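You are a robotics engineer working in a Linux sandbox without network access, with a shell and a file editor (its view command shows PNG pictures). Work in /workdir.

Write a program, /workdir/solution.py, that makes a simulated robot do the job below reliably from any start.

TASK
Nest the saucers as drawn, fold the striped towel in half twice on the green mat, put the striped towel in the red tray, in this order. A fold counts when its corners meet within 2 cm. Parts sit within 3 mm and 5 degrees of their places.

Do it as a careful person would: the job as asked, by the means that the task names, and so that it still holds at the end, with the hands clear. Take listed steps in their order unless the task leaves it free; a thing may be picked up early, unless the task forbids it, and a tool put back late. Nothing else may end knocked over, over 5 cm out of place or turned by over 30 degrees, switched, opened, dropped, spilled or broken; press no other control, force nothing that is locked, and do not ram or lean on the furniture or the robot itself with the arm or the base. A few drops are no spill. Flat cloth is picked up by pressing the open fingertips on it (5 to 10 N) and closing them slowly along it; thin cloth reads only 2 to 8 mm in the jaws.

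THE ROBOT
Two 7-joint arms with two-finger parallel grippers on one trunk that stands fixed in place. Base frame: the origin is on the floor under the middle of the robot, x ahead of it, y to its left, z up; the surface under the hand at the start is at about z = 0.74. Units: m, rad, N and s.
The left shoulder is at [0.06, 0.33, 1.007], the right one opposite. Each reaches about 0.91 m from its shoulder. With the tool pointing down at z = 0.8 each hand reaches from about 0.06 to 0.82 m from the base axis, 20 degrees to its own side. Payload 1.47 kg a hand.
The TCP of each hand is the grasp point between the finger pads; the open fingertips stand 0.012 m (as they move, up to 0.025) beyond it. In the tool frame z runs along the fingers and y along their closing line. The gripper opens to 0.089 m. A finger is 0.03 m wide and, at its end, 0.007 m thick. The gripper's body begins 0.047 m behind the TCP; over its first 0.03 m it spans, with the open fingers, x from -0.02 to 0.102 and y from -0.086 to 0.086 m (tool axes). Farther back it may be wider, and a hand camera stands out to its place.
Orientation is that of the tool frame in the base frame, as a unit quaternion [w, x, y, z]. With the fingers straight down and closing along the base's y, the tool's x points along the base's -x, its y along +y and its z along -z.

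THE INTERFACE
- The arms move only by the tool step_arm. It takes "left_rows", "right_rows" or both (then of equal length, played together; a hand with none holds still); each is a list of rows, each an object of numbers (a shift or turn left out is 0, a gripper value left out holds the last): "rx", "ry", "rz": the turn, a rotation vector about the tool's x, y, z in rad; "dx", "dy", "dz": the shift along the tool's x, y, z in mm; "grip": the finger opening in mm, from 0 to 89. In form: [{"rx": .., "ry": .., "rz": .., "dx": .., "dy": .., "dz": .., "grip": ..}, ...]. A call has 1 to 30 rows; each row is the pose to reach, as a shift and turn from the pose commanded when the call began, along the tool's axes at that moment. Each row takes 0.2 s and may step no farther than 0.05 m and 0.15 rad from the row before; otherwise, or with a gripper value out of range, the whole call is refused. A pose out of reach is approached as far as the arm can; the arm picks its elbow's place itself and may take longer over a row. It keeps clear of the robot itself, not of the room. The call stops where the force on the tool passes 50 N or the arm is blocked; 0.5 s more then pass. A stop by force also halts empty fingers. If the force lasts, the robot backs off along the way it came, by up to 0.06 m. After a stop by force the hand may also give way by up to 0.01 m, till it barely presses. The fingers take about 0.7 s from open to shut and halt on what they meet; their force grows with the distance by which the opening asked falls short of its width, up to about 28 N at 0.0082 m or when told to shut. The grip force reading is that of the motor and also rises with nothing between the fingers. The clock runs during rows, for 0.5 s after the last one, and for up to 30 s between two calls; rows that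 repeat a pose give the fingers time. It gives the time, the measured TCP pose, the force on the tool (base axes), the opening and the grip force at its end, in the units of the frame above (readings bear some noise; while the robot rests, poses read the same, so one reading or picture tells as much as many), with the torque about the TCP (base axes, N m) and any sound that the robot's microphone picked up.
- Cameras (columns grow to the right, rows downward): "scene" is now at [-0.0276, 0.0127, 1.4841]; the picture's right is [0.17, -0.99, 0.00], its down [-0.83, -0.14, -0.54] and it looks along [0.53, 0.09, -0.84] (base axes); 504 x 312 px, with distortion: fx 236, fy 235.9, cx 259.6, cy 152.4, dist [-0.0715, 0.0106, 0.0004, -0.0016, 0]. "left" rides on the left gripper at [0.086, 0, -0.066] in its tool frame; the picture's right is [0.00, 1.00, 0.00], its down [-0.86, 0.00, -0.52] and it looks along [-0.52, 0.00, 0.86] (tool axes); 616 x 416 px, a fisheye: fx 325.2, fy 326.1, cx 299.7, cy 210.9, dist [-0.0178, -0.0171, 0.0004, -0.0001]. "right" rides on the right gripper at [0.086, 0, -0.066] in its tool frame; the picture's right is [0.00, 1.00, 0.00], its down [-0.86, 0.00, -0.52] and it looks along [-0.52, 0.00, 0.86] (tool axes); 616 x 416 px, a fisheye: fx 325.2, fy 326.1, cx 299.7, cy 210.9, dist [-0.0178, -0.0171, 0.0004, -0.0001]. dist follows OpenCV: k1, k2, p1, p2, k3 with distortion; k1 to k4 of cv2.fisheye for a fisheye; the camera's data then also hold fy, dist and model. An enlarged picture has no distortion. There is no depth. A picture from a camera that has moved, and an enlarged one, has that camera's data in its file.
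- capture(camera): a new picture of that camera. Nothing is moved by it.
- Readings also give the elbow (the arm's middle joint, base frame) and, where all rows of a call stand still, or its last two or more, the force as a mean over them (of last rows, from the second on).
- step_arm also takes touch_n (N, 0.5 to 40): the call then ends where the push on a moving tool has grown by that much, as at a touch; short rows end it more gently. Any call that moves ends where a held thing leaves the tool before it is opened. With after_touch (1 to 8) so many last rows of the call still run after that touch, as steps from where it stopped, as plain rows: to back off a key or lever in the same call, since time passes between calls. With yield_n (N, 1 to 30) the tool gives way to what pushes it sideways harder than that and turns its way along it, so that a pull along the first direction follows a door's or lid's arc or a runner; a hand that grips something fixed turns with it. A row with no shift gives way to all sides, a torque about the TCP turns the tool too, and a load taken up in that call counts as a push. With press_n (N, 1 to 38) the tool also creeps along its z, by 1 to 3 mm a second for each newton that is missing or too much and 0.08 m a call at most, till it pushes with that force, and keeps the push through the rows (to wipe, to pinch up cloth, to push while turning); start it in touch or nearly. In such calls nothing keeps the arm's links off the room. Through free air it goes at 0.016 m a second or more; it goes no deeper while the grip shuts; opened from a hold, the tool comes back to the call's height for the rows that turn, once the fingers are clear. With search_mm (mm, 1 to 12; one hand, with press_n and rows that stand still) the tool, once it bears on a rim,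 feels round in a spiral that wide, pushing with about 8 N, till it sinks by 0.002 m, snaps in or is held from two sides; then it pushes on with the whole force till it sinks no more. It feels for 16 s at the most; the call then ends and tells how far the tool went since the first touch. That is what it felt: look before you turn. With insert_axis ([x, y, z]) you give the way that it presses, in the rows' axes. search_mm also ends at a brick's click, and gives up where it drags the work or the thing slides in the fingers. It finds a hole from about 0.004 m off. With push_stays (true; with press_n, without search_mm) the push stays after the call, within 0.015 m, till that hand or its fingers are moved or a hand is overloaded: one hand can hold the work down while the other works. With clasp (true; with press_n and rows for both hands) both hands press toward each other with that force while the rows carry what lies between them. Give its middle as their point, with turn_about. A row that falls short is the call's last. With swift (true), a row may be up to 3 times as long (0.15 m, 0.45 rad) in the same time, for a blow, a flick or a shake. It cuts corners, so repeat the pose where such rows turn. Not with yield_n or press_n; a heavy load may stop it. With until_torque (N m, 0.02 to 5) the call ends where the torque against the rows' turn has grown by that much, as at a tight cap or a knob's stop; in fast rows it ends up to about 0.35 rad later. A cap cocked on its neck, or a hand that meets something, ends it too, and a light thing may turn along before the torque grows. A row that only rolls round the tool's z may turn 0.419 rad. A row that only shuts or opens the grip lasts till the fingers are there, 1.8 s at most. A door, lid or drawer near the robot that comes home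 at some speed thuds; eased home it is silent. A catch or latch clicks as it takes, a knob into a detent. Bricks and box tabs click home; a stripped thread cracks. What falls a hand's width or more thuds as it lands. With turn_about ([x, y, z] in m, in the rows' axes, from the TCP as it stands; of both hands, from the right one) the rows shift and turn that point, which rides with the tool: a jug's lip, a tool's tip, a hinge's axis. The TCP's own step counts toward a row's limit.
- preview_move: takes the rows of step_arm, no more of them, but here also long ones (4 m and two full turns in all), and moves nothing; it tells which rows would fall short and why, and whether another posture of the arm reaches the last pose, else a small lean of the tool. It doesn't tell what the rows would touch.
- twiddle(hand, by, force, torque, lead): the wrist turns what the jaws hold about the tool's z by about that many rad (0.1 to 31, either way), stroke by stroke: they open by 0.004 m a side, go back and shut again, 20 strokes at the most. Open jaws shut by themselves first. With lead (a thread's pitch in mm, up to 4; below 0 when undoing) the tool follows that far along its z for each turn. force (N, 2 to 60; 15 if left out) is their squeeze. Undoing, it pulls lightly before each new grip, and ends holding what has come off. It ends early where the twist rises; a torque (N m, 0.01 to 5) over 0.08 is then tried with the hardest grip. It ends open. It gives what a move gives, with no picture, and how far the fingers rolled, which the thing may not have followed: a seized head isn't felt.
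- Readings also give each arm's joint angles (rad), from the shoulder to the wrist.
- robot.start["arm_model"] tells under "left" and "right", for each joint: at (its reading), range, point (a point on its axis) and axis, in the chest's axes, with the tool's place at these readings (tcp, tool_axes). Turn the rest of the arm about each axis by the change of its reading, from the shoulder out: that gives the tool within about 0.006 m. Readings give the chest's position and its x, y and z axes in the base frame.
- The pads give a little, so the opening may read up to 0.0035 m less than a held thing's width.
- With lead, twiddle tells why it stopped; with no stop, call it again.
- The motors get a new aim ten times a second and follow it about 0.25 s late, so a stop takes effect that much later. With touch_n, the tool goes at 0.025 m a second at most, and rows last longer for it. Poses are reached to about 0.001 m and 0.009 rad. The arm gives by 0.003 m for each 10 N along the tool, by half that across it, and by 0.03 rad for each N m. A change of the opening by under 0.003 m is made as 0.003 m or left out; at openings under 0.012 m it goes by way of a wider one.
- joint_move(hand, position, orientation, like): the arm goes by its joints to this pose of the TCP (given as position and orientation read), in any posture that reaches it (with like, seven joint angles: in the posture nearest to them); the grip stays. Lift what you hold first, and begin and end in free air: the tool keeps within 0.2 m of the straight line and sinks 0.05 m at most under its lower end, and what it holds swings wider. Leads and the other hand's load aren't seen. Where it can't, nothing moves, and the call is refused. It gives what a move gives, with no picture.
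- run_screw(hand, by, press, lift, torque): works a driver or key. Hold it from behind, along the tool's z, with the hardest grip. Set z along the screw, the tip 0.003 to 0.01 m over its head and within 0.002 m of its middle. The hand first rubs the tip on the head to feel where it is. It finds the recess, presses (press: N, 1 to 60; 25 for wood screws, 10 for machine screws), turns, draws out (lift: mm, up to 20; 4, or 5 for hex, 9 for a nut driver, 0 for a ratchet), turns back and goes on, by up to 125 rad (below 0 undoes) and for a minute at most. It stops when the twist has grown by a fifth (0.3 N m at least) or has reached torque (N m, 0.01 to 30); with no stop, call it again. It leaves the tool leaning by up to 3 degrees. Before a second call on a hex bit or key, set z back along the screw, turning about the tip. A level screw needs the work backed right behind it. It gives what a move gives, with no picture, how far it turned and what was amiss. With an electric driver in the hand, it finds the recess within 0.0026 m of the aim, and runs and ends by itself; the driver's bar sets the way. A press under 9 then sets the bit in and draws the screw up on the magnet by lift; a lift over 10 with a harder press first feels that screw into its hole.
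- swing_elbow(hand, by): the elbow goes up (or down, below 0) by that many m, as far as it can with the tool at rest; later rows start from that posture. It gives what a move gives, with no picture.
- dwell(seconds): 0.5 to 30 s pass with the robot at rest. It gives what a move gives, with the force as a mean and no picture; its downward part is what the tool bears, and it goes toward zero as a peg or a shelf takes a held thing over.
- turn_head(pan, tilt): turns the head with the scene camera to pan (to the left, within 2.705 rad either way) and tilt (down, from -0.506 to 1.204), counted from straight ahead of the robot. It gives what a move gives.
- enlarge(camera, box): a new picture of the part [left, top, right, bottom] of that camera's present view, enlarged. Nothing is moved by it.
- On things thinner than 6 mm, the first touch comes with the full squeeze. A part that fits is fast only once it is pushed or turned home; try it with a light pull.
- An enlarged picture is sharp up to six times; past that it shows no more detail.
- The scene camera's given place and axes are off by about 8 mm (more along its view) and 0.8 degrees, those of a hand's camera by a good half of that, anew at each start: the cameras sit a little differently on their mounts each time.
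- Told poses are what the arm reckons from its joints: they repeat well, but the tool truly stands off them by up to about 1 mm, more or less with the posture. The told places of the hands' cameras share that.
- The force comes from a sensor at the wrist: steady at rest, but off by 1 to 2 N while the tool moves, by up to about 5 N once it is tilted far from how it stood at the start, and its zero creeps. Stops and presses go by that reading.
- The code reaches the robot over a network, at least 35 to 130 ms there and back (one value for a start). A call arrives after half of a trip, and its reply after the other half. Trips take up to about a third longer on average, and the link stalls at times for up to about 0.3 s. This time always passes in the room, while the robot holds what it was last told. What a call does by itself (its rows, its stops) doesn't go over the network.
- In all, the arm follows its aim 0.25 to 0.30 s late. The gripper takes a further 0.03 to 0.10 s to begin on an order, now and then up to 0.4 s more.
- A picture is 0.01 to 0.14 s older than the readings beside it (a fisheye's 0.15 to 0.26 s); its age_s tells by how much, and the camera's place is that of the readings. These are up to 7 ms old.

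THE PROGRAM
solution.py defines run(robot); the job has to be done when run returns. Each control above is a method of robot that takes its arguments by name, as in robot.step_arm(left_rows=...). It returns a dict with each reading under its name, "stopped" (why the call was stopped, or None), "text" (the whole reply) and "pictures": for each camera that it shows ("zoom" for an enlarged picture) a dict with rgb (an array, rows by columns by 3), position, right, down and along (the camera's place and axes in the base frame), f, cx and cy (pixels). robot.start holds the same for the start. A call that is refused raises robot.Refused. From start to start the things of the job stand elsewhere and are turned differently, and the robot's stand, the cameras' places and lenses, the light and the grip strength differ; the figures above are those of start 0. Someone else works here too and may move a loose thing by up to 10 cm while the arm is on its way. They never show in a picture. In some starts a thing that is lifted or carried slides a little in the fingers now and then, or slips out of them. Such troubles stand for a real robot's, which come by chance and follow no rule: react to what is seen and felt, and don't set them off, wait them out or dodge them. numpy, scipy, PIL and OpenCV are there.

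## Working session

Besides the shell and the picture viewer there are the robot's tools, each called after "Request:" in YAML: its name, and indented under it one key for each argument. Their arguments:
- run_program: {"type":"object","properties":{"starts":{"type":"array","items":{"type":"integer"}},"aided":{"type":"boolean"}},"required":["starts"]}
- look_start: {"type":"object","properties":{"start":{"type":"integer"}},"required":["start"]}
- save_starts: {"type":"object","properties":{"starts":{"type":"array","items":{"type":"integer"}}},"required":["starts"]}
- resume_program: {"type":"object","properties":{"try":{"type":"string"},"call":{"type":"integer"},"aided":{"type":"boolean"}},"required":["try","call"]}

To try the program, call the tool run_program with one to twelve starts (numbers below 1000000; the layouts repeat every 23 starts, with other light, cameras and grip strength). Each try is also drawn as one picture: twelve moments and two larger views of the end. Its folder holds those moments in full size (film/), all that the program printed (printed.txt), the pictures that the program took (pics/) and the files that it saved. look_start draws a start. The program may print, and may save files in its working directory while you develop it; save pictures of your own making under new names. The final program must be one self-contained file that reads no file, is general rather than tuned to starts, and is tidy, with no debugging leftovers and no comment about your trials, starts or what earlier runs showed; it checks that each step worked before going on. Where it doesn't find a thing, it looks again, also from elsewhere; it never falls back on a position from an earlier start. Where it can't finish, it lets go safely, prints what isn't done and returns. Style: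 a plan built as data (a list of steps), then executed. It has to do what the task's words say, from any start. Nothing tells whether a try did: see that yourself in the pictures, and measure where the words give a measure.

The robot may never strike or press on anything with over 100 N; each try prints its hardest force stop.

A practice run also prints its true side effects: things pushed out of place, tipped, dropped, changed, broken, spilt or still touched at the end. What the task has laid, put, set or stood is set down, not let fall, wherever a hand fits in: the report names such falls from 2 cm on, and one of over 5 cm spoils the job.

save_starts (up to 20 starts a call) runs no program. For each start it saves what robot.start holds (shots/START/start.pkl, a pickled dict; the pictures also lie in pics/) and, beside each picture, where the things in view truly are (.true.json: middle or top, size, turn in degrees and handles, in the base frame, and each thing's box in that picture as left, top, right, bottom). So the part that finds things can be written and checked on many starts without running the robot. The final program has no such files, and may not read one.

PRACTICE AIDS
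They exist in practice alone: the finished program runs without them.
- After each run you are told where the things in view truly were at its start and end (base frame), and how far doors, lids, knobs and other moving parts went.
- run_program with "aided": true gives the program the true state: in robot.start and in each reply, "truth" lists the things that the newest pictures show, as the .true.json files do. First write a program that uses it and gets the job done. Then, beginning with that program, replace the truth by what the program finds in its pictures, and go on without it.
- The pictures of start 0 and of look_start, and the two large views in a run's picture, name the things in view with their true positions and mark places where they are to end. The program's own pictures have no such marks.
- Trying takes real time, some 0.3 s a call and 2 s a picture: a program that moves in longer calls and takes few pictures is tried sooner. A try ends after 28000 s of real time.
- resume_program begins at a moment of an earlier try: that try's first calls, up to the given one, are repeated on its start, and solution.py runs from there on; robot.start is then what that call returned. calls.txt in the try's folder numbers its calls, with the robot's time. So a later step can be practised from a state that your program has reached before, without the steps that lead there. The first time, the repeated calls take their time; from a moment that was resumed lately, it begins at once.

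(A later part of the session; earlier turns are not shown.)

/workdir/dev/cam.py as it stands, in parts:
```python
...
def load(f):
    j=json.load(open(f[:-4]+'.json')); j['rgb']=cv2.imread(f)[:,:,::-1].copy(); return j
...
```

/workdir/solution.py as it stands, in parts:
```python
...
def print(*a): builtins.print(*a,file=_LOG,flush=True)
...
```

```bash
cd /workdir; cat src/i_fold.py src/j_plan.py
```

```text
# ---------------------------------------------------------------------------------------------- handling cloth

def see_towel(job, around=(0.0, 0.04), **camera_sides):
    """Park the hands, facing as asked, and find the towel around a place, given from the mat's middle."""
    job.arms.park(**camera_sides)
    job.watched = job.mat.point(*around)
    job.towel_view = job.table_view()
    towel = find_towel(job.towel_view, job.mat)
    if towel is None:
        raise Trouble("the towel is not in sight")
    return towel


def press_on_towel(job, poses, gap, force):
    """Set the open fingertips down at these poses and press, unless the towel has been moved meanwhile."""
    arms = job.arms
    low = {}
    for hand, goal in poses.items():
        lean = within_reach(hand, goal)[4:]
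        low[hand] = pose(goal[:3] + Z * (0.003 + 0.015 * np.linalg.norm(lean)), goal[3], lean, gap)
    arms.move({hand: shifted(goal, Z * 0.057) for hand, goal in low.items()}, grip=gap)
    arms.move({hand: shifted(goal, Z * 0.027) for hand, goal in low.items()}, 0.02)
    if has_moved(is_stripe, job.towel_view, job.table_view(), towel_ground(job.mat)):
        raise Trouble("the towel has been moved")
    arms.move(low, 0.02, touch_n=15)
    arms.press(poses, force)


def closing_gaps(gap):
    return [float(narrower) for narrower in np.arange(gap - 3.1, 11, -3.1)] + [0.0, 0.0]


def check_cloth_held(arms, hands):
    if min(arms.gap(hand) for hand in hands) < 0.8:
        raise Trouble("the towel is not in the fingers")


def pinch(job, poses, gap, force):
    """Gather a pleat of flat cloth between the fingers."""
    press_on_towel(job, poses, gap, force)
    job.arms.step({hand: [{"grip": narrower} for narrower in closing_gaps(gap)] for hand in poses}, press_n=force)


def bite(job, holds, inward, gap, force, cant, most_lean):
    """Take an edge: one finger holds the cloth down while the other, lower by cant, ploughs in under it.

    holds gives for each hand the place of the inner finger and the yaw."""
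    def jaws(place, yaw, opening):
        lean = inward[:2] * min(most_lean, cant * 1000 / (max(opening, 8) + 7))
        across = tool_axes(yaw, lean)[:, 1]
        return pose(place - across * np.sign(across @ inward) * max(opening, 6) / 2000, yaw, lean)

    first = {hand: jaws(place, yaw, gap) for hand, (place, yaw) in holds.items()}
    press_on_towel(job, {hand: np.r_[at(start, TABLE), start[3:]] for hand, start in first.items()}, gap, force)
    job.arms.step({hand: [dict(row(first[hand], jaws(place, yaw, narrower)), grip=narrower)
                          for narrower in closing_gaps(gap)] for hand, (place, yaw) in holds.items()}, press_n=force)


def shut_firmly(arms, hands):
    """Fingers may halt on cloth with hardly any squeeze; opened a little and shut again, they close fully."""
    arms.settle()
    for _ in range(3):
        weak = [hand for hand in hands if arms.readings[hand + "_finger_force"] < 12]
        if weak:
            arms.step({hand: [{"grip": arms.gap(hand) + 3.1}, {"grip": 0.0}] for hand in weak})


def lift_cloth(arms, hands):
    shut_firmly(arms, hands)
    arms.move({hand: np.r_[at(arms.pose(hand), TABLE + 0.046), arms.pose(hand)[3:]] for hand in hands}, 0.01, grip=0)
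    check_cloth_held(arms, hands)


def carry_cloth(arms, paths, stride):
    stopped = arms.follow(paths, stride)
    if stopped:
        raise Trouble(f"carrying the towel was stopped: {stopped}")
    check_cloth_held(arms, paths)


def carry_stages(arms, stages, stride):
    carry_cloth(arms, {hand: [stage[hand] for stage in stages] for hand in stages[0]}, stride)


# ---------------------------------------------------------------------------------------------- folding

SPINE_ROLL = 0.002
SPINE_LEAN, RAMP_HEIGHT = 0.7, 0.105
SCOOP_LEAN, SCOOP_GAP, SCOOP_DEPTH = 0.85, 86, 0.02
SCOOP_WIDTH, CORNER_WIDTH = 0.095, 0.048

# The way of the near edge over to the far one: the share of the distance, the height, the right hand's lean and the
# left hand's turn.
FLIP = ((0.06, 0.05, 0.68, 0.5), (0.185, 0.088, 0.5, 0.85), (0.35, 0.11, 0.25, 1.2), (0.6, 0.11, 0.0, 1.7),
        (0.85, 0.073, -0.28, 2.15), (1.0, 0.014, -0.4, 2.4))


def check_shape(towel, depth, width, complaint):
    if towel.misfit(depth, width) > 0.033:
        raise Trouble(complaint)


def folding_place(mat):
    """Where the open towel lies wholly on the mat and best within reach of both hands."""
    return np.array([np.clip(0.47, mat.centre[0] - 0.045, mat.centre[0] + 0.045),
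                     np.clip(0.0, mat.centre[1] - 0.025, mat.centre[1] + 0.025), TABLE])


def lies_ready(towel, mat):
    """Whether the towel lies open, smooth and square at the folding place."""
    return (towel.misfit(TOWEL_DEPTH + 0.002, TOWEL_WIDTH) < 0.01 and towel.left[1] > np.cos(0.07)
            and apart(towel.centre, folding_place(mat)) < 0.025)


def drag_in(job, towel):
    """Drag the towel onto the mat by the middle of its right edge."""
    arms = job.arms
    ahead = level(towel.far_right - towel.near_right)
    start = towel.far_right - ahead * TOWEL_DEPTH / 2 + leftward(ahead) * 0.03
    end = folding_place(job.mat) - Y * (TOWEL_WIDTH / 2 - 0.03)
    press_on_towel(job, {"right": pose(start + Z * 0.002, facing("right", leftward(ahead)))}, 89, 6)
    height = arms.pose("right")[2]
    for point in (start + (end - start) * [1, 0.55, 0], end):
        arms.move({"right": pose(at(point, height), facing("right", Y))}, 0.02, press_n=6)


def pull_edge(job, corners, outward, reach):
    """Press near two corners, and draw them taut to lie square, this far from the folding place."""
    arms = job.arms
    left = level(corners["left"] - corners["right"])
    inward = leftward(left) * (outward @ X)
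    press_on_towel(job, {hand: pose(corners[hand] + inward * 0.025 - left * SIDE[hand] * 0.035 + Z * 0.002,
                                    facing(hand, -left * SIDE[hand])) for hand in HANDS}, 20, 5)
    middle = folding_place(job.mat) + outward * (reach - 0.025)
    spare = max(0.0, (middle - (corners["left"] + corners["right"]) / 2) @ outward + 0.025)
    for short in (spare / 2, 0.0):
        arms.move({hand: pose(at(middle - outward * short + Y * SIDE[hand] * (TOWEL_WIDTH / 2 - 0.034),
                                 arms.pose(hand)[2]), facing(hand, -Y * SIDE[hand])) for hand in HANDS},
                  0.012, press_n=5)


def spread(job):
    """Bring the towel to the folding place, and draw it smooth by its far and its near corners."""
    towel = see_towel(job, left=-Y, right=Y)
    if towel.centre[1] - folding_place(job.mat)[1] > 0.06:
        drag_in(job, towel)
        towel = see_towel(job, left=-Y, right=Y)
    if not lies_ready(towel, job.mat):
        pull_edge(job, {"left": towel.far_left, "right": towel.far_right}, X, TOWEL_DEPTH / 2 + 0.035)
        towel = see_towel(job, left=-Y, right=Y)
        pull_edge(job, {"left": towel.near_left, "right": towel.near_right}, -X, TOWEL_DEPTH / 2)
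        if not lies_ready(see_towel(job, left=-X, right=X), job.mat):
            raise Trouble("the towel does not lie smooth on the mat")


def fold_across(job):
    """Lift the towel by its middle line till the halves hang together, and lay it down with the spine to the left."""
    arms = job.arms
    ends = {"left": -1, "right": 1}
    towel = see_towel(job, left=-X, right=X)
    check_shape(towel, TOWEL_DEPTH, TOWEL_WIDTH, "the towel does not lie open")
    ahead = -leftward(towel.left)
    holds = {"left": (towel.near_left + towel.near_right) / 2 + ahead * 0.022 - towel.left * SPINE_ROLL,
             "right": (towel.far_left + towel.far_right) / 2 - ahead * 0.022 - towel.left * SPINE_ROLL}
    pinch(job, {hand: pose(holds[hand] + Z * 0.002, facing(hand, ahead * ends[hand])) for hand in HANDS}, 44, 6)
    lift_cloth(arms, HANDS)

    def line(y, height, lean):
        middle = np.array([folding_place(job.mat)[0], y, TABLE + height])
        return {hand: pose(middle + X * end * apart(*holds.values()) / 2, facing(hand, X * end), -Y * lean)
                for hand, end in ends.items()}

    touchdown = max(-0.14, job.mat.centre[1] - 0.22)
    raised = {hand: pose(at(arms.pose(hand), TABLE + 0.15), arms.pose(hand)[3]) for hand in HANDS}
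    hanging = [line(y, 0.222, 0.0) for y in ((towel.centre[1] + touchdown) / 2, touchdown)]
    carry_stages(arms, [raised] + hanging, 0.015)
    carry_stages(arms, [line(touchdown + 0.01, 0.205, 0.0), line(touchdown + 0.21, 0.008, 0.3)], 0.012)
    arms.grip(HANDS, 25)
    arms.draw_back(HANDS, 0.07)
    arms.move({"left": shifted(arms.pose("left"), Y * 0.1)})
    check_shape(see_towel(job, left=X, right=Y), TOWEL_DEPTH, TOWEL_WIDTH / 2, "the first fold does not lie right")


def take_near_edge(job, towel):
    """The left hand raises the spine's near end; the right one slides a finger under both layers and grips them.

    On its way toward the corner that finger drags the lower layer along, so it goes too far and comes back."""
    arms = job.arms
    ahead = towel.ahead
    left = leftward(ahead)
    spine = towel.near_left + ahead * 0.022 - left * 0.028

    def holder(shift, height):
        return pose(spine + shift + Z * height, facing("left", ahead), -left * SPINE_LEAN)

    def scoop(depth, inward, height, gap=SCOOP_GAP, lean=SCOOP_LEAN):
        lower_tip = towel.near_right + ahead * depth + left * inward + Z * height
        middle = lower_tip + (ahead * np.cos(lean) + Z * np.sin(lean)) * (gap / 2000 + 0.007)
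        return pose(middle, facing("right", left), ahead * lean, gap)

    bite(job, {"left": (spine, facing("left", ahead))}, -left, 44, 9, 0.005, 0.18)
    lift_cloth(arms, ["left"])
    carry_stages(arms, [{"left": holder(ahead * 0.01 - left * 0.03, RAMP_HEIGHT)}], 0.012)
    arms.move({"right": scoop(-0.04, -0.02, 0.12, lean=0.0)}, grip=SCOOP_GAP)
    arms.raise_elbow("right", 0.2)
    arms.follow({"right": [scoop(-0.05, 0.03, 0.02), scoop(-0.035, SCOOP_WIDTH, 0.002)]}, 0.02)
    for inward in (SCOOP_WIDTH, CORNER_WIDTH - 0.01):
        arms.move({"right": scoop(SCOOP_DEPTH, inward, 0.002)}, 0.01)
    under = (SCOOP_DEPTH + 0.003, CORNER_WIDTH, 0.003)
    arms.move({"left": holder(-left * 0.014, 0.04), "right": scoop(*under)}, 0.01)
    arms.step({"right": [dict(row(arms.pose("right"), scoop(*under, max(gap, 4))), grip=float(gap))
                         for gap in [*range(SCOOP_GAP - 8, 10, -8), 0, 0]]})
    shut_firmly(arms, ["right"])
    towed = np.r_[at(arms.pose("right")[:3] - ahead * 0.025, TABLE + 0.018), arms.pose("right")[3:]]
    carry_stages(arms, [{"left": holder(-ahead * 0.025 - left * 0.006, 0.022), "right": towed}], 0.01)


def fold_ahead(job):
    """Take both layers by their near edge, draw them taut, and lay that edge on the far one."""
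    arms = job.arms
    towel = see_towel(job, left=X, right=Y)
    check_shape(towel, TOWEL_DEPTH, TOWEL_WIDTH / 2, "the towel does not lie folded once")
    take_near_edge(job, towel)
    towel = find_towel(job.table_view(), job.mat)
    if towel is None or abs(apart(towel.far_left, towel.far_right) - TOWEL_WIDTH / 2) > 0.03:
        raise Trouble("the towel's far edge is not in sight")
    left = level(towel.far_left - towel.far_right)
    ahead = -leftward(left)
    tips = {hand: at(arms.pose(hand), TABLE) for hand in HANDS}
    aside = (towel.far_right - tips["right"]) @ left + CORNER_WIDTH + 0.003
    ways = {hand: ahead * (2 * (towel.far_right - tips[hand]) @ ahead - TOWEL_DEPTH) + left * aside for hand in HANDS}
    carry_stages(arms, [{
        "left": pose(tips["left"] + ways["left"] * share + Z * (height + 0.005), facing("left", ahead) + turn,
                     -left * SPINE_LEAN),
        "right": pose(tips["right"] + ways["right"] * share + Z * height, facing("right", left), ahead * lean),
    } for share, height, lean, turn in FLIP], 0.012)
    arms.grip(HANDS, 25)
    away = {"left": [-arms.axes("left")[:, 2] * back for back in (0.03, 0.08)],
            "right": [ahead * 0.012 + Z * 0.02, ahead * 0.02 + Z * 0.07]}
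    arms.follow({hand: [shifted(arms.pose(hand), shift) for shift in away[hand]] for hand in HANDS}, 0.012)
    check_shape(see_towel(job, left=Y), TOWEL_DEPTH / 2, TOWEL_WIDTH / 2, "the second fold does not lie right")


# ---------------------------------------------------------------------------------------------- into the tray

BY_THE_TRAY, IN_THE_TRAY = (0.12, 0.06), (0.2, 0.375)
FARTHEST_SLIDE = 0.75

# The way of the folded towel's spine across the tray: how far left of its middle, the height and the fingers' lean.
TOW = ((-0.14, 0.06, 0.2), (-0.06, 0.06, 0.2), (-0.02, 0.045, 0.2), (0.06, 0.04, 0.2), (0.06, 0.016, 0.6))
PUSH_BACK = ((0.01, 0.016, 0.6), (0.023, 0.016, 0.6))


def see_tray(job):
    """Find the tray; it may have been moved."""
    for half in (0.22, 0.35):
        tray = find_tray(job.eyes.enlarge(at(job.mat.point(*IN_THE_TRAY), TRAY_RIM), half, half))
        if tray is not None:
            return tray
    raise Trouble("the red tray is not in sight")


def line_up(job):
    """Slide the folded towel, flat under the fingertips, till it lies beside the tray with its last fold toward it.

    The top layer runs a little ahead of the others, so the slide ends toward the open edge, where it falls short."""
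    arms = job.arms
    for _ in range(3):
        towel, tray = see_towel(job, BY_THE_TRAY, left=Y), see_tray(job)
        place = at(tray.point(0.0, -0.268), TABLE)
        place[0] = min(place[0], FARTHEST_SLIDE)
        on_the_tray = tray.inset(towel).max() > 0.0
        if on_the_tray or (apart(towel.centre, place) < 0.035 and towel.left @ tray.axes[0] > np.cos(0.15)):
            return towel, tray
        middle = towel.centre - leftward(towel.left) * 0.008
        press_on_towel(job, {"left": pose(middle + Z * 0.006, facing("left", towel.left))}, 89, 9)
        for nearer, stride in ((0.025, 0.02), (-0.015, 0.045)):
            goal = pose(at(place + tray.axes[1] * nearer, arms.pose("left")[2]), facing("left", tray.axes[0]))
            arms.move({"left": goal}, stride, press_n=9)
    raise Trouble("the towel does not lie ready beside the tray")


def stow(job):
    """Draw the folded towel by its last fold over the tray's side wall, and push it back to even it at that wall."""
    arms = job.arms
    towel, tray = line_up(job)
    forward = leftward(towel.left)
    place = (towel.near_left + towel.near_right) / 2 - forward * 0.03
    bite(job, {"left": (place, facing("left", towel.left))}, -forward, 46, 9, 0.007, 0.18)
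    lift_cloth(arms, ["left"])

    def over(left, height, lean):
        goal = pose(at(tray.point(0.0, left), TABLE + height), facing("left", tray.axes[0]), -tray.axes[1] * lean)
        return shifted(goal, Z * 0.02 * abs(within_reach("left", goal)[4] - goal[4]))

    carry_cloth(arms, {"left": [over(*stage) for stage in TOW if stage[0] > min(tray.local(place)[1], 0.05)]}, 0.02)
    for stage in PUSH_BACK:
        carry_cloth(arms, {"left": [over(*stage)]}, 0.01)
    arms.grip(["left"], 22)
    arms.draw_back(["left"], 0.08)
    towel, tray = see_towel(job, IN_THE_TRAY, left=-Y), see_tray(job)
    if tray.inset(towel).min() < -0.02:
        raise Trouble("the towel does not lie in the tray")


# ---------------------------------------------------------------------------------------------- the plan

# A step that fails is tried again, so many times in all, from the step that lies so many places back.
Step = namedtuple("Step", "title action arguments tries back", defaults=((), 3, 0))

PLAN = [
    Step("survey the table", survey),
    *[Step(f"nest the {name} part", nest, (name,), tries=5) for name in NESTING_ORDER],
    Step("spread the towel on the mat", spread, tries=6),
    Step("fold the towel once", fold_across, back=1),
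    Step("fold the towel again", fold_ahead),
    Step("put the towel in the tray", stow),
]


def let_go(job):
    """Set down whatever is held, open the hands and take them clear."""
    arms = job.arms

    def set_down(hand):
        if arms.holds(hand):
            arms.move({hand: np.r_[at(arms.pose(hand), TABLE), arms.pose(hand)[3:]]}, 0.01, touch_n=4)
            arms.grip([hand], min(arms.gap(hand) + 20, 89))

    def back_off(hand):
        if arms.pose(hand)[2] < TABLE + 0.2:
            arms.grip([hand], np.clip(arms.gap(hand), 25, 89))
            arms.draw_back([hand], 0.04)

    for action in [partial(part, hand) for part in (set_down, back_off) for hand in HANDS] + [arms.park]:
        try:
            action()
        except (Trouble, arms.robot.Refused) as trouble:
            print(f"while letting go: {trouble}")


def run(robot):
    job = Job(robot)
    failures = Counter()
    number = 0
    while number < len(PLAN):
        step = PLAN[number]
        try:
            step.action(job, *step.arguments)
            number += 1
        except (Trouble, robot.Refused) as trouble:
            print(f"{step.title}: {trouble}")
            let_go(job)
            failures[number] += 1
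            if failures[number] == step.tries:
                print("Not done:", "; ".join(later.title for later in PLAN[number:]))
                return
            number -= step.back
    print("Done.")
```

```bash
cd /workdir; cat dev/z_log.py; cat dev/y1.py dev/r0.py dev/mt.py dev/y10.py dev/w4.py
```

```text
# ======== development only
import builtins, json, traceback, time as _time
np.set_printoptions(precision=1,suppress=True,linewidth=220)
_LOG=open('log.txt','w'); _TR=open('truth.jsonl','w')
def print(*a): builtins.print(*a,file=_LOG,flush=True)
T={}; LAST={}; STRIP=[]
class Spy:
    def __init__(s,r):
        s.r=r; s.start=r.start; s.Refused=r.Refused; s.n=0; s.see(r.start)
    def see(s,r):
        for t in r.get('truth',[]): T[t['name']]=t
        if 'time' in r: LAST['time']=r['time']
    def __getattr__(s,name):
        f=getattr(s.r,name)
        def g(**k):
            s.n+=1; r=f(**k); s.see(r); LAST['n']=s.n
            if r.get('truth') and name in('capture','enlarge'): builtins.print(json.dumps({'n':s.n,'truth':r['truth']}),file=_TR,flush=True)
            if name in('step_arm','joint_move'):
                std=('time','left_','right_','chest','head pan','left joints allow','right joints allow','stops so far','stopped in')
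                for h in HANDS:
                    if h+'_rows' in k or k.get('hand')==h: print(f"  {s.n} t{r['time']:.1f}",h,r[h+'_position'],'F',r[h+'_ft_force'],'op',r[h+'_opening'],r[h+'_finger_force'],'j',[r[h+'_joint angles'][q] for q in (2,6)],(r['stopped'] or '')[:60])
                for l in r['text'].split('\n'):
                    if not l.startswith(std): print('    #',s.n,l[:200])
            return r
        return g
def tname(n): return {'lid':'saucer lid','stand':'saucer stand'}.get(n,n+' mixing saucer')
def mm(v): return str(np.round(np.array(v)*1000).astype(int).tolist()).replace(' ','')
def wrap(name,after):
    f=globals()[name]
    def g(*a,**k):
        r=f(*a,**k)
        try: after(r,*a,**k)
        except Exception: print('logfail',traceback.format_exc())
        return r
    globals()[name]=g
def _fr(r,view,name,*a,**k):
    t=T.get(tname(name))
    if r is None: print('R',LAST['n'],name,'NONE'); return
    s=f"R {LAST['n']} {name} sup {r.support:.2f} tilt {np.degrees(np.arccos(r.axis[2])):.1f}"
    if t: s+=f"/{t['tilt']} err {(r.centre-r.axis*(shape_of(name).rim-t['size'][2]/2)-t['centre'])*1000}"
    print(s)
wrap('find_round',_fr)
_seat=seat
def seat(job,name,nb):
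    a=job.arms; mv=a.move; pr=a.press; H=[]
    global holding; h0=holding
    def holding(*x): H.append(h0(*x)); return H[-1]
    def move(g,*x,**k):
        r=mv(g,*x,**k)
        if 'touch_n' in k: print('R touch',bool(r),(a.pose('right')-H[-1])[:3]*1000)
        return r
    def press(*x): pr(*x); print('R pressed',(a.pose('right')-H[-1])[:3]*1000)
    a.move=move; a.press=press
    try: return _seat(job,name,nb)
    finally: a.move=mv; a.press=pr; holding=h0
def dev_released(job,name):
    s=fit_round(job.hand_view(),shape_of(name),home_of(job,name)); t=T.get(tname(name)); st=T.get('saucer stand')
    print('R released',name,'sup %.2f'%s.support,'A-home(tool)',(s.centre-home_of(job,name))@job.arms.axes('right')*1000,np.degrees(s.axis[:2]),mm(np.array(t['centre'])-st['centre']) if t else '',mm(st['centre'][:2]) if st else '')
def dev_lifted(job):
    a=job.arms; job.eyes.robot.capture(camera='scene'); t=T.get('striped towel'); s='W lifted '+' '.join('%.1f/%.0f'%(a.gap(h),a.readings[h+'_finger_force']) for h in HANDS)
    if t: m=(a.pose('left')+a.pose('right'))[:3]/2; s+=' '+''.join(mm((np.array(q)-m)[:2]) for q in t['own_corners'])
    print(s)
wrap('see_held',lambda r,job,name,v:print('R',LAST['n'],'held',r[0]*1000,np.degrees(r[1][:2])))
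def _tw(r,job,**k):
    t=T.get('striped towel'); o=folding_place(job.mat); s=f"W {LAST['n']} at {mm((r.centre-o)[:2])} rot {np.degrees(heading(r.left))-90:.0f} edges "+mm([apart(r[i],r[(i+1)%4]) for i in range(4)])
    if t:
        c=np.array(t['own_corners']); d=np.linalg.norm(c[:,None]-c[None],axis=2)*1000
        if d[0,3]>100: s+=' true '+mm([d[i,(i+1)%4]/1000 for i in range(4)])
        elif d[0,1]>100: s+=' F'+mm((c[3]-c[0])[:2])+' N'+mm((c[2]-c[1])[:2])
        else: s+=' FR'+mm(c[3]-c[0])+' NR'+mm(c[2]-c[0])+' NL'+mm(c[1]-c[0])+' max %.0f'%d.max()
    key=np.array(r[:4])
    if 'key' not in LAST or np.abs(key-LAST['key']).max()>0.004: print(s); STRIP.append(job.towel_view.rgb)
    LAST['key']=key
wrap('see_towel',_tw)
def _cal(r,views,mat):
    t=T.get('green mat'); print('C mat',mm(r[0].centre[:2]),(r[0].centre-t['top'])[:2]*1000 if t else '',{k:np.r_[v[:3]*1000,np.degrees(v[3:])] for k,v in r[1].items()})
wrap('calibrate',_cal)
def snap(job,centre=None,h=0.17):
    v=job.eyes.enlarge(job.mat.point(0,0) if centre is None else centre,h,h*1.25); STRIP.append(v.rgb)
_run=run
def _fake(job): job.stack=Sighting(at(job.mat.point(0.13,-0.307),0.834),Z,1)
def dev_plan():
    if DEV.get('only')=='towel': PLAN[1:7]=[Step('fake',_fake,(),1)]
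    if DEV.get('only')=='nest': PLAN[7:]=[]
def run(robot):
    spy=Spy(robot)
    dev_plan()
    for i,st in enumerate(PLAN):
        def act(job,*a,_f=st.action,_t=st.title):
            LAST['job']=job; print('STEP',spy.n,_t,'t=%.0f'%LAST['time']); return _f(job,*a)
        PLAN[i]=st._replace(action=act)
    try: _run(spy)
    except Exception: print('CRASH',[l.strip() for l in traceback.format_exc().splitlines() if "solution.py" in l][-3:],traceback.format_exc().splitlines()[-1])
    job=LAST['job']
    try:
        if DEV.get('only')!='towel':
            snap(job,job.mat.point(0.1,-0.3)); st=T.get('saucer stand')
            if st: print('STACK',mm((np.array(st['centre'])-job.mat.point(0.13,-0.3075))[:2]),[mm(np.array(T[tname(n)]['centre'])-st['centre'])+str(T[tname(n)]['tilt']) for n in NESTING_ORDER])
        snap(job,job.mat.point(0.2,0.375)); t=T.get('striped towel') if DEV.get('only')!='nest' else None
        if t:
            c=np.array(t['own_corners']); R=np.array([[0,-1,0],[1,0,0],[0,0,1]]); print('END max',round(1000*np.linalg.norm(c[:,None]-c[None],axis=2).max()),'FR'+mm(R@(c[3]-c[0])),'NR'+mm(R@(c[2]-c[0])),'NL'+mm(R@(c[1]-c[0])),'outline',''.join(mm(np.array(q)-job.mat.point(0.2,0.375)) for q in t['corners']))
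        if DEV.get('leaflet'): job.eyes.aim_head(job.mat.point(0.45,0.2)); STRIP.append(job.eyes.enlarge(at(job.mat.point(0.42,0.14),0.87),0.14,0.22).rgb)
        ims=[cv2.resize((255*(i/255.)**0.7).astype(np.uint8),(200,150),interpolation=cv2.INTER_AREA) for i in STRIP]
        cv2.imwrite('strip.png',np.vstack(ims)[...,::-1])
    except Exception: print('endfail',traceback.format_exc())
def D(k,v): return DEV.get(k,v)
def st(a,hs=HANDS): return ' '.join('%.1f'%a.gap(h) for h in hs)
def cq(job,fresh=True):
    if fresh: job.eyes.robot.capture(camera='scene')
    return np.array(T['striped towel']['own_corners']) if 'striped towel' in T else None
def mx(c): return '%.0f'%(1000*np.linalg.norm(c[:,None]-c[None],axis=2).max())
def m2(v): return mm(v[:2])
def _tw2(r,job,**k): STRIP.append(job.towel_view.rgb) if D('v',0) else None
def _f1(r,job):
    c=cq(job,False)
    if c is not None: print('P f1',LAST['n'],'N',m2(c[2]-c[1]),'F',m2(c[3]-c[0]),'at',m2(c[1]))
def _ne(r,job,t):
    c=cq(job); a=job.arms
    if c is None: return
    tp=a.pose('right')[:3]; v=find_towel(job.table_view(),job.mat)
    print('P held',st(a),'depth',mm((tp-c[1:3])@a.axes('right')[:,2]),'w',mm((tp-c[1:3])[:,1]),'F',m2(c[3]-c[0]),'viserr',m2(v.far_right-(c[0]+c[3])/2) if v else None)
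def four(tag,c,R=np.eye(3)):
    c=c@R.T; m=(c[0]+c[3])/2; print('P',tag,LAST['n'],'max',mx(c),'mid',m2((c[1]+c[2])/2-m),'N',m2(c[2]-c[1]),'F',m2(c[3]-c[0]),'dz',mm(c[:,2]-TABLE))
def _f2(r,job):
    c=cq(job,False)
    if c is not None: four('f2',c)
def _st(r,job):
    job.eyes.aim_head(job.mat.point(0.1,0.2)); c=cq(job,False)
    if c is not None: four('tray %.1f'%LAST.get('g',0),c,np.array([[0,-1,0],[1,0,0],[0,0,1]]))
for _n,_f in (('fold_across',_f1),('take_near_edge',_ne),('fold_ahead',_f2),('stow',_st)): wrap(_n,_f)
wrap('lift_cloth',lambda r,a,h:LAST.update(g=a.gap('left')))
def _lu(r,job):
    c=cq(job,False)
    if c is not None: four('lined',c,np.array([[0,-1,0],[1,0,0],[0,0,1]])); print('P at',m2(r[1].local(r[0].centre)),'rot %.0f'%np.degrees(heading(r[0].left)),'tray',m2(r[1].centre-T['red tray']['centre']) if 'red tray' in T else '')
wrap('line_up',_lu)
PLAN[-3:]=[s._replace(action=globals()[s.action.__name__]) for s in PLAN[-3:]]
def main(job):
    globals().update({k:v for k,v in DEV.items() if k.isupper()})
    try:
        for f in (fold_across,fold_ahead,stow)[D('a',0):D('b',4)]: f(job)
    except Trouble as t: print('P',t)
_dp=dev_plan
def dev_plan():
    globals().update({k:v for k,v in DEV.items() if k.isupper()})
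    _dp(); PLAN[-3:]=PLAN[-3:][:D('b',3)]
def resumed(robot):
    spy=Spy(robot); job=Job(spy); LAST['job']=job
    job.mat=Rectangle(np.array(DEV['mat']),DEV['ang'],MAT_SIZE); job.eyes.mounts={k:np.array(v) for k,v in DEV['mounts'].items()}
    _fake(job); job.arms.settle(); job.eyes.look('scene'); return job
def corners(job,tag=None):
    job.eyes.robot.capture(camera='scene'); c=np.array(T['striped towel']['own_corners'])
    if tag: print('W',tag,'FR-FL',mm(c[3]-c[0]),'NR-NL',mm(c[2]-c[1]),'FL',mm(c[0]-job.mat.centre),'NL',mm(c[1]-job.mat.centre))
    return c
def run(robot):
    try: main(resumed(robot))
    except Exception: print('CRASH',[l.strip() for l in traceback.format_exc().splitlines() if "solution.py" in l][-3:],traceback.format_exc().splitlines()[-1])
    if STRIP: cv2.imwrite('strip.png',np.vstack([cv2.resize(i.astype(np.uint8),(300,225),interpolation=cv2.INTER_AREA) for i in STRIP])[...,::-1])
def four(job,tag):
    job.eyes.robot.capture(camera='scene'); t=T['striped towel']; c=np.array(t['own_corners'])
    print('W',tag,'FL',mm((c[0]-job.mat.centre)[:2]),'FR',mm(c[3]-c[0]),'NR',mm(c[2]-c[0]),'NL',mm(c[1]-c[0]),'max %.0f'%(1000*np.linalg.norm(c[:,None]-c[None],axis=2).max()),'top %.0f'%((t['top_z']-TABLE)*1000)); return c
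def shot(job,centre,hx=0.13,hy=0.17):
    STRIP.append(job.eyes.enlarge(at(centre,TABLE),hx,hy).rgb)
def st(a,hs=HANDS): return ' '.join('%.1f/%.0f'%(a.gap(h),a.readings[h+'_finger_force']) for h in hs)
def blind(job):
    global stripes_have_moved
    stripes_have_moved=lambda *a:False; job.table_view=lambda:None
def zoom(job,h='right'):
    job.arms.settle(); p=job.eyes.robot.enlarge(camera=h,box=[170,170,430,365])['pictures']['zoom']; STRIP.append(np.asarray(p['rgb']))
def pairs(job,tag,turn=0.0):
    job.eyes.robot.capture(camera='scene'); t=T['striped towel']; c0=np.array(t['own_corners']); c=c0@Rotation.from_euler('z',turn).as_matrix(); d=np.linalg.norm(c[:,None]-c[None],axis=2).max()*1000
    print('W',tag,'F',mm(c[3]-c[0]),'N',mm(c[2]-c[1]),'NR-FR',mm(c[2]-c[3]),'max %.0f'%d if d<100 else '','top %.0f'%((t['top_z']-TABLE)*1000)); return c0
def D(k,v): return DEV.get(k,v)
MT=[(198.0,dict(mat=[0.4250,0.1000,0.74],ang=0.0,mounts={'right': [0.0035, 0.0002, 0.0023, -0.00524, 0.00698, -0.00698], 'scene': [-0.0077, 0.0037, -0.0019, -0.00524, 0.01047, -0.00873], 'left': [0.0, 0.0, 0.0, 0.0, 0.0, 0.0]})),
(190.4,dict(mat=[0.5240,-0.1000,0.74],ang=0.0,mounts={'right': [0.0025, 0.0024, -0.0064, -0.00175, -0.00175, -0.00175], 'scene': [0.0034, -0.0047, 0.0021, 0.00698, 0.01047, -0.0], 'left': [0.0, 0.0, 0.0, 0.0, 0.0, 0.0]})),
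(164.6,dict(mat=[0.4740,-0.1020,0.74],ang=0.0,mounts={'right': [-0.0058, 0.0003, 0.0009, -0.00524, -0.01047, -0.01222], 'scene': [0.0072, 0.0011, -0.0075, 0.00873, -0.00524, 0.0], 'left': [0.0, 0.0, 0.0, 0.0, 0.0, 0.0]})),
(202.6,dict(mat=[0.4250,0.0500,0.74],ang=0.0,mounts={'right': [-0.0041, 0.0045, -0.0082, -0.0, 0.0, 0.00349], 'scene': [0.0022, 0.0061, -0.0052, 0.0, -0.00349, 0.01047], 'left': [0.0, 0.0, 0.0, 0.0, 0.0, 0.0]})),
(168.4,dict(mat=[0.5250,0.0010,0.74],ang=0.0,mounts={'right': [-0.0046, -0.0048, -0.0019, -0.00698, -0.0, 0.00175], 'scene': [-0.0026, 0.0027, -0.002, -0.00873, 0.00349, 0.00698], 'left': [0.0, 0.0, 0.0, 0.0, 0.0, 0.0]})),
(175.6,dict(mat=[0.5760,0.0990,0.74],ang=0.0,mounts={'right': [-0.0002, -0.0003, -0.0023, -0.0, -0.00175, 0.00698], 'scene': [0.0053, 0.0027, -0.0024, -0.01222, 0.0, -0.0], 'left': [0.0, 0.0, 0.0, 0.0, 0.0, 0.0]})),
(161.8,dict(mat=[0.5740,-0.1000,0.74],ang=0.0,mounts={'right': [0.0004, 0.0016, -0.0029, 0.0, -0.00524, 0.0], 'scene': [-0.0013, -0.0033, 0.0094, 0.00873, 0.01047, -0.00524], 'left': [0.0, 0.0, 0.0, 0.0, 0.0, 0.0]})),
(197.9,dict(mat=[0.4250,-0.1010,0.74],ang=0.0,mounts={'right': [0.0032, -0.002, -0.0022, 0.00349, -0.00175, -0.00349], 'scene': [0.0113, -0.0017, -0.0231, 0.00349, -0.00175, 0.00698], 'left': [0.0, 0.0, 0.0, 0.0, 0.0, 0.0]})),
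(159.2,dict(mat=[0.4750,-0.0990,0.74],ang=0.0,mounts={'right': [0.0023, 0.0017, 0.0059, -0.00175, 0.00175, -0.00175], 'scene': [-0.0022, -0.0049, 0.0014, -0.00175, 0.00524, 0.00175], 'left': [0.0, 0.0, 0.0, 0.0, 0.0, 0.0]}))]

_res=resumed
def resumed(robot):
    t=robot.dwell(seconds=0.5)['time']; m=[q['top'] for q in robot.capture(camera='scene')['truth'] if q['name']=='green mat'][0]; e=min(MT,key=lambda q:abs(q[0]-t)+1000*apart(q[1]['mat'],m)); DEV.update(e[1]); print('P pick',e[0],t)
    return _res(robot)
def stow(job):
    arms = job.arms
    towel, tray = line_up(job)
    def pr(tag,pic=0):
        c=cq(job); h=arms.pose('left')[:3]
        print('P',tag,'%.1f'%arms.gap('left'),'max',mx(c),'rel Bf: Tf',mm((c[3]-c[0])),'Tn',mm(c[2]-c[0]),'Bn',mm(c[1]-c[0]),'Bf',mm(tray.local(c[0])),'F',arms.readings['left_ft_force'][2],'z%.1f'%((h[2]-TABLE)*1000))
        if pic: STRIP.append(job.eyes.enlarge(at(tray.point(-0.04,-0.03),TABLE+0.01),0.10,0.13).rgb)
    forward = leftward(towel.left); d=D('d',0.03)
    place = (towel.near_left + towel.near_right) / 2 - forward * d - towel.left*D('off',0)
    bite(job, {"left": (place, facing("left", towel.left))}, -forward, d*1000+16, 9, 0.007, 0.18); pr('bitten')
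    lift_cloth(arms, ["left"]); pr('lifted')
    def over(left, height, lean=0.2):
        goal = pose(at(tray.point(-D('off',0)*D('k',1), left), TABLE + height), facing("left", tray.axes[0]), -tray.axes[1] * lean)
        return shifted(goal, Z * 0.02 * abs(within_reach("left", goal)[4] - goal[4]))
    carry_cloth(arms, {"left": [over(*w) for w in TOW]}, 0.02); pr('towed',1)
    for w in PUSH_BACK: carry_cloth(arms, {"left": [over(*w)]}, 0.01); pr('at %s'%(w,))
    arms.grip(["left"], 22)
    arms.draw_back(["left"], 0.08); pr('free',1)
    G=D('G',0); yaw=facing('left',tray.axes[0]); P=lambda l,h: pose(at(tray.point(D('sx',-0.07),l),TABLE+0.004+h),yaw,gap=G)
    for h in D('hs',()):
        arms.follow({'left':[P(0.01,0.04),P(0.01,h)]},0.02,grip=G); arms.move({'left':P(-0.05,h)},0.005); pr('stroked %s'%h); arms.rise(['left'],TABLE+0.05); pr(' up',1)
def _sw(r,job,around=None,**k):
    if around==BY_THE_TRAY: print('P seen',m2(r.centre-job.mat.point(0.2,0.375)),'rot %.0f'%np.degrees(heading(r.left)))
wrap('see_towel',_sw)
```

```bash
cd /workdir; ls runs | tail -15; ls runs/191_start1000; cat runs/191_start1000/printed.txt; ls runs/191_start1000/pics | head -5; head -c 1500 runs/191_start1000/calls.txt; cat runs/191_start1000/*.json 2>/dev/null | head -c 1500
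```

```text
184_start6
185_start6
186_start6
187_start13
188_start6
189_start6
190_start6
191_start1000
191_start1001
191_start1002
191_start1003
191_start1004
191_start1005
192_start6
193_start6
calls.txt
film
film.png
pics
printed.txt
solution.py
Done.
000_left.json
000_left.png
000_right.json
000_right.png
000_scene.json
1 3.2 s joint_move
2 6.4 s joint_move
3 7.6 s turn_head
4 7.7 s capture
5 9.0 s turn_head
6 9.0 s capture
7 9.1 s enlarge
8 12.4 s step_arm
9 13.5 s dwell
10 13.5 s capture
11 16.8 s step_arm
12 17.8 s dwell
13 17.9 s capture
14 22.7 s step_arm
15 23.5 s step_arm
16 24.6 s dwell
17 24.6 s capture
18 27.2 s step_arm
19 28.3 s dwell
20 28.4 s capture
21 32.6 s step_arm
22 32.7 s enlarge
23 36.6 s step_arm
24 37.7 s dwell
25 37.8 s capture
26 41.5 s step_arm
27 42.6 s dwell
28 42.7 s capture
29 44.7 s step_arm
30 46.5 s step_arm
31 47.6 s dwell
32 47.6 s capture
33 48.9 s step_arm
34 50.1 s step_arm
35 53.5 s step_arm
36 54.5 s dwell
37 54.6 s capture
38 56.4 s step_arm
39 57.1 s step_arm
40 59.1 s step_arm
41 60.7 s step_arm
42 61.9 s step_arm
43 63.3 s step_arm
44 64.3 s dwell
45 64.4 s capture
46 65.5 s step_arm
47 67.9 s step_arm
48 67.9 s enlarge
49 71.7 s step_arm
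50 72.8 s dwell
51 72.8 s capture
52 74.8 s step_arm
53 76.6 s step_arm
54 77.7 s dwell
55 77.8 s capture
56 80.3 s step_arm
57 81.5 s step_arm
58 83.5 s step_arm
59 84.6 s dwell
60 84.7 s capture
61 86.5 s step_arm
62 87.3 s step_arm
63 89.3 s step_arm
64 90.8 s step_arm
65 92.0 s step_arm
66 93.4 s step_arm
67 94.5 s dwell
68 94.6 s capture
69 95.4 s step_arm
70 98.0 s step_arm
71 98.0 s enlarge
72 101.5 s step_arm
73 102.5 s dwell
74 102.6 s capture
75 103.8 s step_arm
76 105.7 s step_arm
77 106.7 s dwell
78 106.8 s capture
79 108.2 s step_arm
80 109.4 s step_arm
81 111.8 s step_arm
82 112.9 s dwell
83 113.0 s
```

```bash
cd /workdir; grep -H "^STACK" runs/*/log.txt | tail -30 | cut -c1-220
```

```text
runs/091_start14/log.txt:STACK [2,0] ['[1,0,11]0', '[2,0,25]0', '[3,0,38]0', '[3,0,52]0', '[2,-1,65]0', '[-330,12,5]11']
runs/091_start24/log.txt:STACK [0,1] ['[-341,-34,-3]2', '[-100,-28,2]0', '[-215,19,2]0', '[-95,-159,0]11', '[-186,-96,2]0', '[-319,50,7]15']
runs/095_start14/log.txt:STACK [-2,-1] ['[0,-1,11]0', '[0,0,25]0', '[0,1,38]0', '[-1,1,52]0', '[-1,0,65]0', '[-1,0,82]0']
runs/095_start24/log.txt:STACK [-1,1] ['[-324,-59,0]11', '[-100,-28,2]0', '[-215,19,2]0', '[-95,-159,0]11', '[-186,-96,2]0', '[-319,50,7]15']
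runs/096_start11/log.txt:STACK [2,2] ['[1,-1,11]0', '[2,0,25]0', '[3,0,38]0', '[2,0,52]0', '[2,0,65]0', '[1,0,82]0']
runs/096_start13/log.txt:STACK [1,2] ['[0,-1,11]0', '[1,0,25]0', '[1,0,38]0', '[1,0,52]0', '[1,0,65]0', '[0,-1,82]0']
runs/096_start15/log.txt:STACK [1,1] ['[1,0,11]0', '[2,0,25]0', '[2,0,38]0', '[2,0,52]0', '[2,0,65]0', '[1,0,82]0']
runs/096_start16/log.txt:STACK [1,1] ['[1,0,11]0', '[-112,27,2]0', '[-186,0,2]0', '[-33,-150,2]15', '[-196,-145,2]0', '[-327,47,5]10']
runs/096_start24/log.txt:STACK [2,2] ['[1,0,11]0', '[2,0,25]0', '[3,0,38]0', '[3,1,52]0', '[3,0,65]0', '[2,0,82]0']
runs/100_start10/log.txt:STACK [0,0] ['[0,-1,11]0', '[0,0,25]0', '[0,0,38]0', '[0,0,52]0', '[0,-1,65]0', '[0,-1,82]0']
runs/100_start16/log.txt:STACK [0,1] ['[0,0,11]0', '[0,0,25]0', '[0,0,38]0', '[0,1,52]0', '[0,0,65]0', '[0,-1,82]0']
runs/100_start2/log.txt:STACK [0,1] ['[-1,0,11]0', '[-2,-1,25]0', '[-1,0,38]0', '[-2,0,52]0', '[-1,0,65]0', '[-2,-1,82]0']
runs/100_start20/log.txt:STACK [-1,-1] ['[0,0,11]0', '[0,0,25]0', '[0,1,38]0', '[0,1,52]0', '[-1,1,65]0', '[-1,0,82]0']
runs/100_start24/log.txt:STACK [-1,1] ['[0,-1,11]0', '[0,0,25]0', '[-1,1,38]0', '[0,0,52]0', '[-1,0,65]0', '[-1,-1,82]0']
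runs/100_start7/log.txt:STACK [1,3] ['[-1,0,11]0', '[0,0,25]0', '[0,1,38]0', '[0,1,52]0', '[0,0,65]0', '[0,0,82]0']
```

```bash
cd /workdir; ex(){ sed -n '/^NESTING_ORDER/,/handling cloth\|^# -.* cloth\|^def see_towel/p' $1; }; ex runs/100_start10/solution.py > /tmp/a; ex dev/clean_v1.py > /tmp/b; diff /tmp/a /tmp/b | head -120; ls -d runs/* | grep -E "start(100|104|110)$"; grep -E "^R" runs/100_start2/log.txt | head -50
```

```text
runs/178_start100
runs/178_start104
runs/178_start110
R 26 stand sup 0.92 tilt 0.0/0 err [-0.1 -0.1 -0.9]
R 29 blue sup 1.00 tilt 0.9/0 err [-0.  -0.9 -0.6]
R 44 blue NONE
R 47 blue sup 0.92 tilt 23.3/35 err [-0.7  1.1 -1. ]
R 56 held [  0.    0.6 -13. ] [11.4 -2. ]
R 56 stand sup 1.00 tilt 0.4/0 err [ 0.2 -0.  -0.7]
R touch True [0.2 0.  1.7]
R 64 blue sup 1.00 tilt 0.6/0 err [ 0.   0.  -0.3]
R 70 green sup 1.00 tilt 0.5/0 err [-0.7  0.3 -0.6]
R 79 held [  0.    0.8 -13. ] [-0.4  0.1]
R 79 blue sup 1.00 tilt 0.5/0 err [ 0.  -0.2 -0.8]
R touch True [-0.5 -0.1  1.1]
R 87 green sup 0.94 tilt 0.7/0 err [ 0.1  1.1 -0.3]
R 93 yellow sup 0.96 tilt 0.1/0 err [ 0.  -0.2 -1.5]
R 102 held [ -0.6   0.9 -13.8] [-0.2  0.1]
R 102 green sup 1.00 tilt 0.5/0 err [ 0.4  0.8 -1. ]
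R touch True [ 0.7  0.1 -0.1]
R 110 yellow sup 0.94 tilt 0.7/0 err [-0.5 -0.3 -1.4]
R 117 orange sup 0.94 tilt 0.2/0 err [-1.5  0.2 -2.9]
R 126 held [ -0.9   0.9 -14.7] [-0.1  0.2]
R 126 yellow sup 1.00 tilt 0.8/0 err [-0.3 -0.3 -1.4]
R touch True [ 0.1 -0.7  0.8]
R 134 orange sup 0.94 tilt 0.5/0 err [ 0.3 -0.2 -1.7]
R 139 red sup 0.93 tilt 0.8/0 err [-0.  -0.  -0.7]
R 148 held [-0.2  0.8 -7.3] [-0.  -0.2]
R 148 orange sup 1.00 tilt 0.6/0 err [ 0.5 -0.2 -1.8]
R touch True [0.4 0.1 0.8]
R 156 red sup 0.93 tilt 1.1/0 err [-0.4  0.2 -0.5]
R 161 lid sup 0.99 tilt 8.5/11 err [3.2 0.6 0.2]
R 174 lid sup 1.00 tilt 0.8/0 err [-0.1  1.8  1. ]
R 183 held [-1.4  1.  10.3] [2.7 0.2]
R 183 red sup 1.00 tilt 0.5/0 err [-0.4 -0.1 -0.9]
R touch True [ 0.2  0.3 -0.4]
R 191 lid sup 1.00 tilt 1.7/0 err [0.5 2.3 0.5]
```

```bash
cd /workdir; wc -l /tmp/a /tmp/b; grep -n "NESTING_ORDER =" runs/100_start10/solution.py dev/clean_v1.py; python3 - <<'E'
import ast,difflib
def fs(p):
    t=ast.parse(open(p).read()); d={}
    for n in t.body:
        if isinstance(n,(ast.FunctionDef,ast.ClassDef)) and n.name not in d: d[n.name]=ast.unparse(n)
        elif isinstance(n,ast.Assign): d.setdefault(ast.unparse(n.targets[0]),ast.unparse(n))
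    return d
a=fs('runs/100_start10/solution.py'); b=fs('dev/clean_v1.py')
for k in b:
    if k in a and a[k]!=b[k] and k not in('fold_ahead','fold_across','stow','spread','take_near_edge','pull_edge','drag_in','PLAN','line_up','let_go','run','bite','pinch','press_on_towel'):
        print('==',k); print('\n'.join(l[:200] for l in difflib.unified_diff(a[k].split('\n'),b[k].split('\n'),n=0,lineterm='') if not l.startswith(('---','+++','@@'))))
E
```

```text
  249 /tmp/a
  249 /tmp/b
  498 total
runs/100_start10/solution.py:738:NESTING_ORDER = ("blue", "green", "yellow", "orange", "red", "lid")
dev/clean_v1.py:744:NESTING_ORDER = ("blue", "green", "yellow", "orange", "red", "lid")
== TRAY_SIZE
-TRAY_SIZE = np.array([0.21, 0.27])
+TRAY_SIZE = np.array([0.27, 0.21])
== Arms
+    def raise_elbow(self, hand, by):
+        self.readings = self.robot.swing_elbow(hand=hand, by=by)
+
== find_tray
-    """The tray's rim; None if it is not wholly in view."""
+    """The tray's rim, placed by its far and left sides since the walls show at the others; None if not in view."""
-    return seen if np.abs(np.sort(seen.size) - TRAY_SIZE).max() < 0.035 else None
+    if np.abs(seen.size - TRAY_SIZE).max() > 0.04:
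+        return None
+    return Rectangle(seen.point(*(seen.size - TRAY_SIZE) / 2), seen.angle, TRAY_SIZE)
== Towel
-class Towel(namedtuple('Towel', 'far_left near_left near_right far_right area')):
+class Towel(namedtuple('Towel', 'far_left near_left near_right far_right')):
-        return np.mean(self[:4], axis=0)
+        return np.mean(self, axis=0)
== stripe_direction
-    """The direction of the stripes, toward the left."""
-    smooth = cv2.GaussianBlur(stripes.astype(np.float32), (0, 0), 2.5)
-    by_x, by_y = np.gradient(smooth)
-    return leftward(along(0.5 * np.arctan2(2 * np.sum(by_x * by_y), np.sum(by_x ** 2 - by_y ** 2))))
+    """The direction of the stripes: toward the left or, once the towel has been turned for the tray, ahead."""
+    by_x, by_y = np.gradient(cv2.GaussianBlur(stripes.astype(np.float32), (0, 0), 2.5))
+    direction = leftward(along(0.5 * np.arctan2(2 * np.sum(by_x * by_y), np.sum(by_x ** 2 - by_y ** 2))))
+    return direction if direction @ (X + Y) > 0 else -direction
== find_towel
-    return Towel(*corners, patch.sum() * CELL ** 2)
+    return Towel(*corners)
== Job
+        self.watched = None
-        return self.eyes.enlarge(self.mat.point(0.0, 0.04), 0.25, 0.3)
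+        return self.eyes.enlarge(self.watched, 0.25, 0.3)
== see_towel
-def see_towel(job, **camera_sides):
-    """Park the hands, facing as asked, and find the towel."""
+def see_towel(job, around=(0.0, 0.04), **camera_sides):
+    """Park the hands, facing as asked, and find the towel around a place, given from the mat's middle."""
+    job.watched = job.mat.point(*around)
== lift_cloth
+    shut_firmly(arms, hands)
== folding_place
-    return np.array([min(max(mat.centre[0] - 0.045, 0.45), mat.centre[0] + 0.04), np.clip(0.0, mat.centre[1] - 0.025, mat.centre[1] + 0.025), TABLE])
+    return np.array([np.clip(0.47, mat.centre[0] - 0.045, mat.centre[0] + 0.045), np.clip(0.0, mat.centre[1] - 0.025, mat.centre[1] + 0.025), TABLE])
== see_tray
-    tray = find_tray(job.eyes.enlarge(at(job.mat.point(0.2, 0.375), TRAY_RIM), 0.27, 0.25))
-    if tray is None:
-        raise Trouble('the red tray is not in sight')
-    return tray
+    """Find the tray; it may have been moved."""
+    for half in (0.22, 0.35):
+        tray = find_tray(job.eyes.enlarge(at(job.mat.point(*IN_THE_TRAY), TRAY_RIM), half, half))
+        if tray is not None:
+            return tray
+    raise Trouble('the red tray is not in sight')
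== Step
-Step = namedtuple('Step', 'title action arguments tries')
+Step = namedtuple('Step', 'title action arguments tries back', defaults=((), 3, 0))
```

```bash
cd /workdir; cat start0/pics/000_scene.json | head -c 600; echo; ls shots | head -30; python3 - <<'E'
import json,glob
f=sorted(glob.glob('shots/*/pics/*scene*.true.json'))[0]; print(f)
for t in json.load(open(f)) if isinstance(json.load(open(f)),list) else json.load(open(f)).values():
    print(str(t)[:500])
E
```

```text
{"position": [-0.0276, 0.0127, 1.4841], "right": [0.1673, -0.9859, 0.0], "down": [-0.8288, -0.1406, -0.5416], "along": [0.534, 0.0906, -0.8406], "f": 236.0, "cx": 259.6, "cy": 152.4, "fy": 235.9, "dist": [-0.0715, 0.0106, 0.0004, -0.0016, 0], "model": "radial", "age_s": 0.051}
0
1
10
11
12
13
14
15
16
17
18
19
2
20
21
22
3
4
5
6
7
8
9
shots/0/pics/000_scene.true.json
0.0
[{'name': 'blue mixing saucer', 'centre': [0.33, -0.353, 0.755], 'size': [0.058, 0.058, 0.018], 'yaw': -90.0, 'tilt': 0, 'foot_top_z': [0.746, 0.764], 'box': [371, 187, 390, 205]}, {'name': 'green mixing saucer', 'centre': [0.511, -0.228, 0.755], 'size': [0.058, 0.058, 0.018], 'yaw': 159.0, 'tilt': 0, 'foot_top_z': [0.746, 0.764], 'box': [334, 140, 350, 154]}, {'name': 'yellow mixing saucer', 'centre': [0.411, -0.187, 0.752], 'size': [0.058, 0.058, 0.018], 'yaw': 33.0, 'tilt': 9, 'foot_top_z': [
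```

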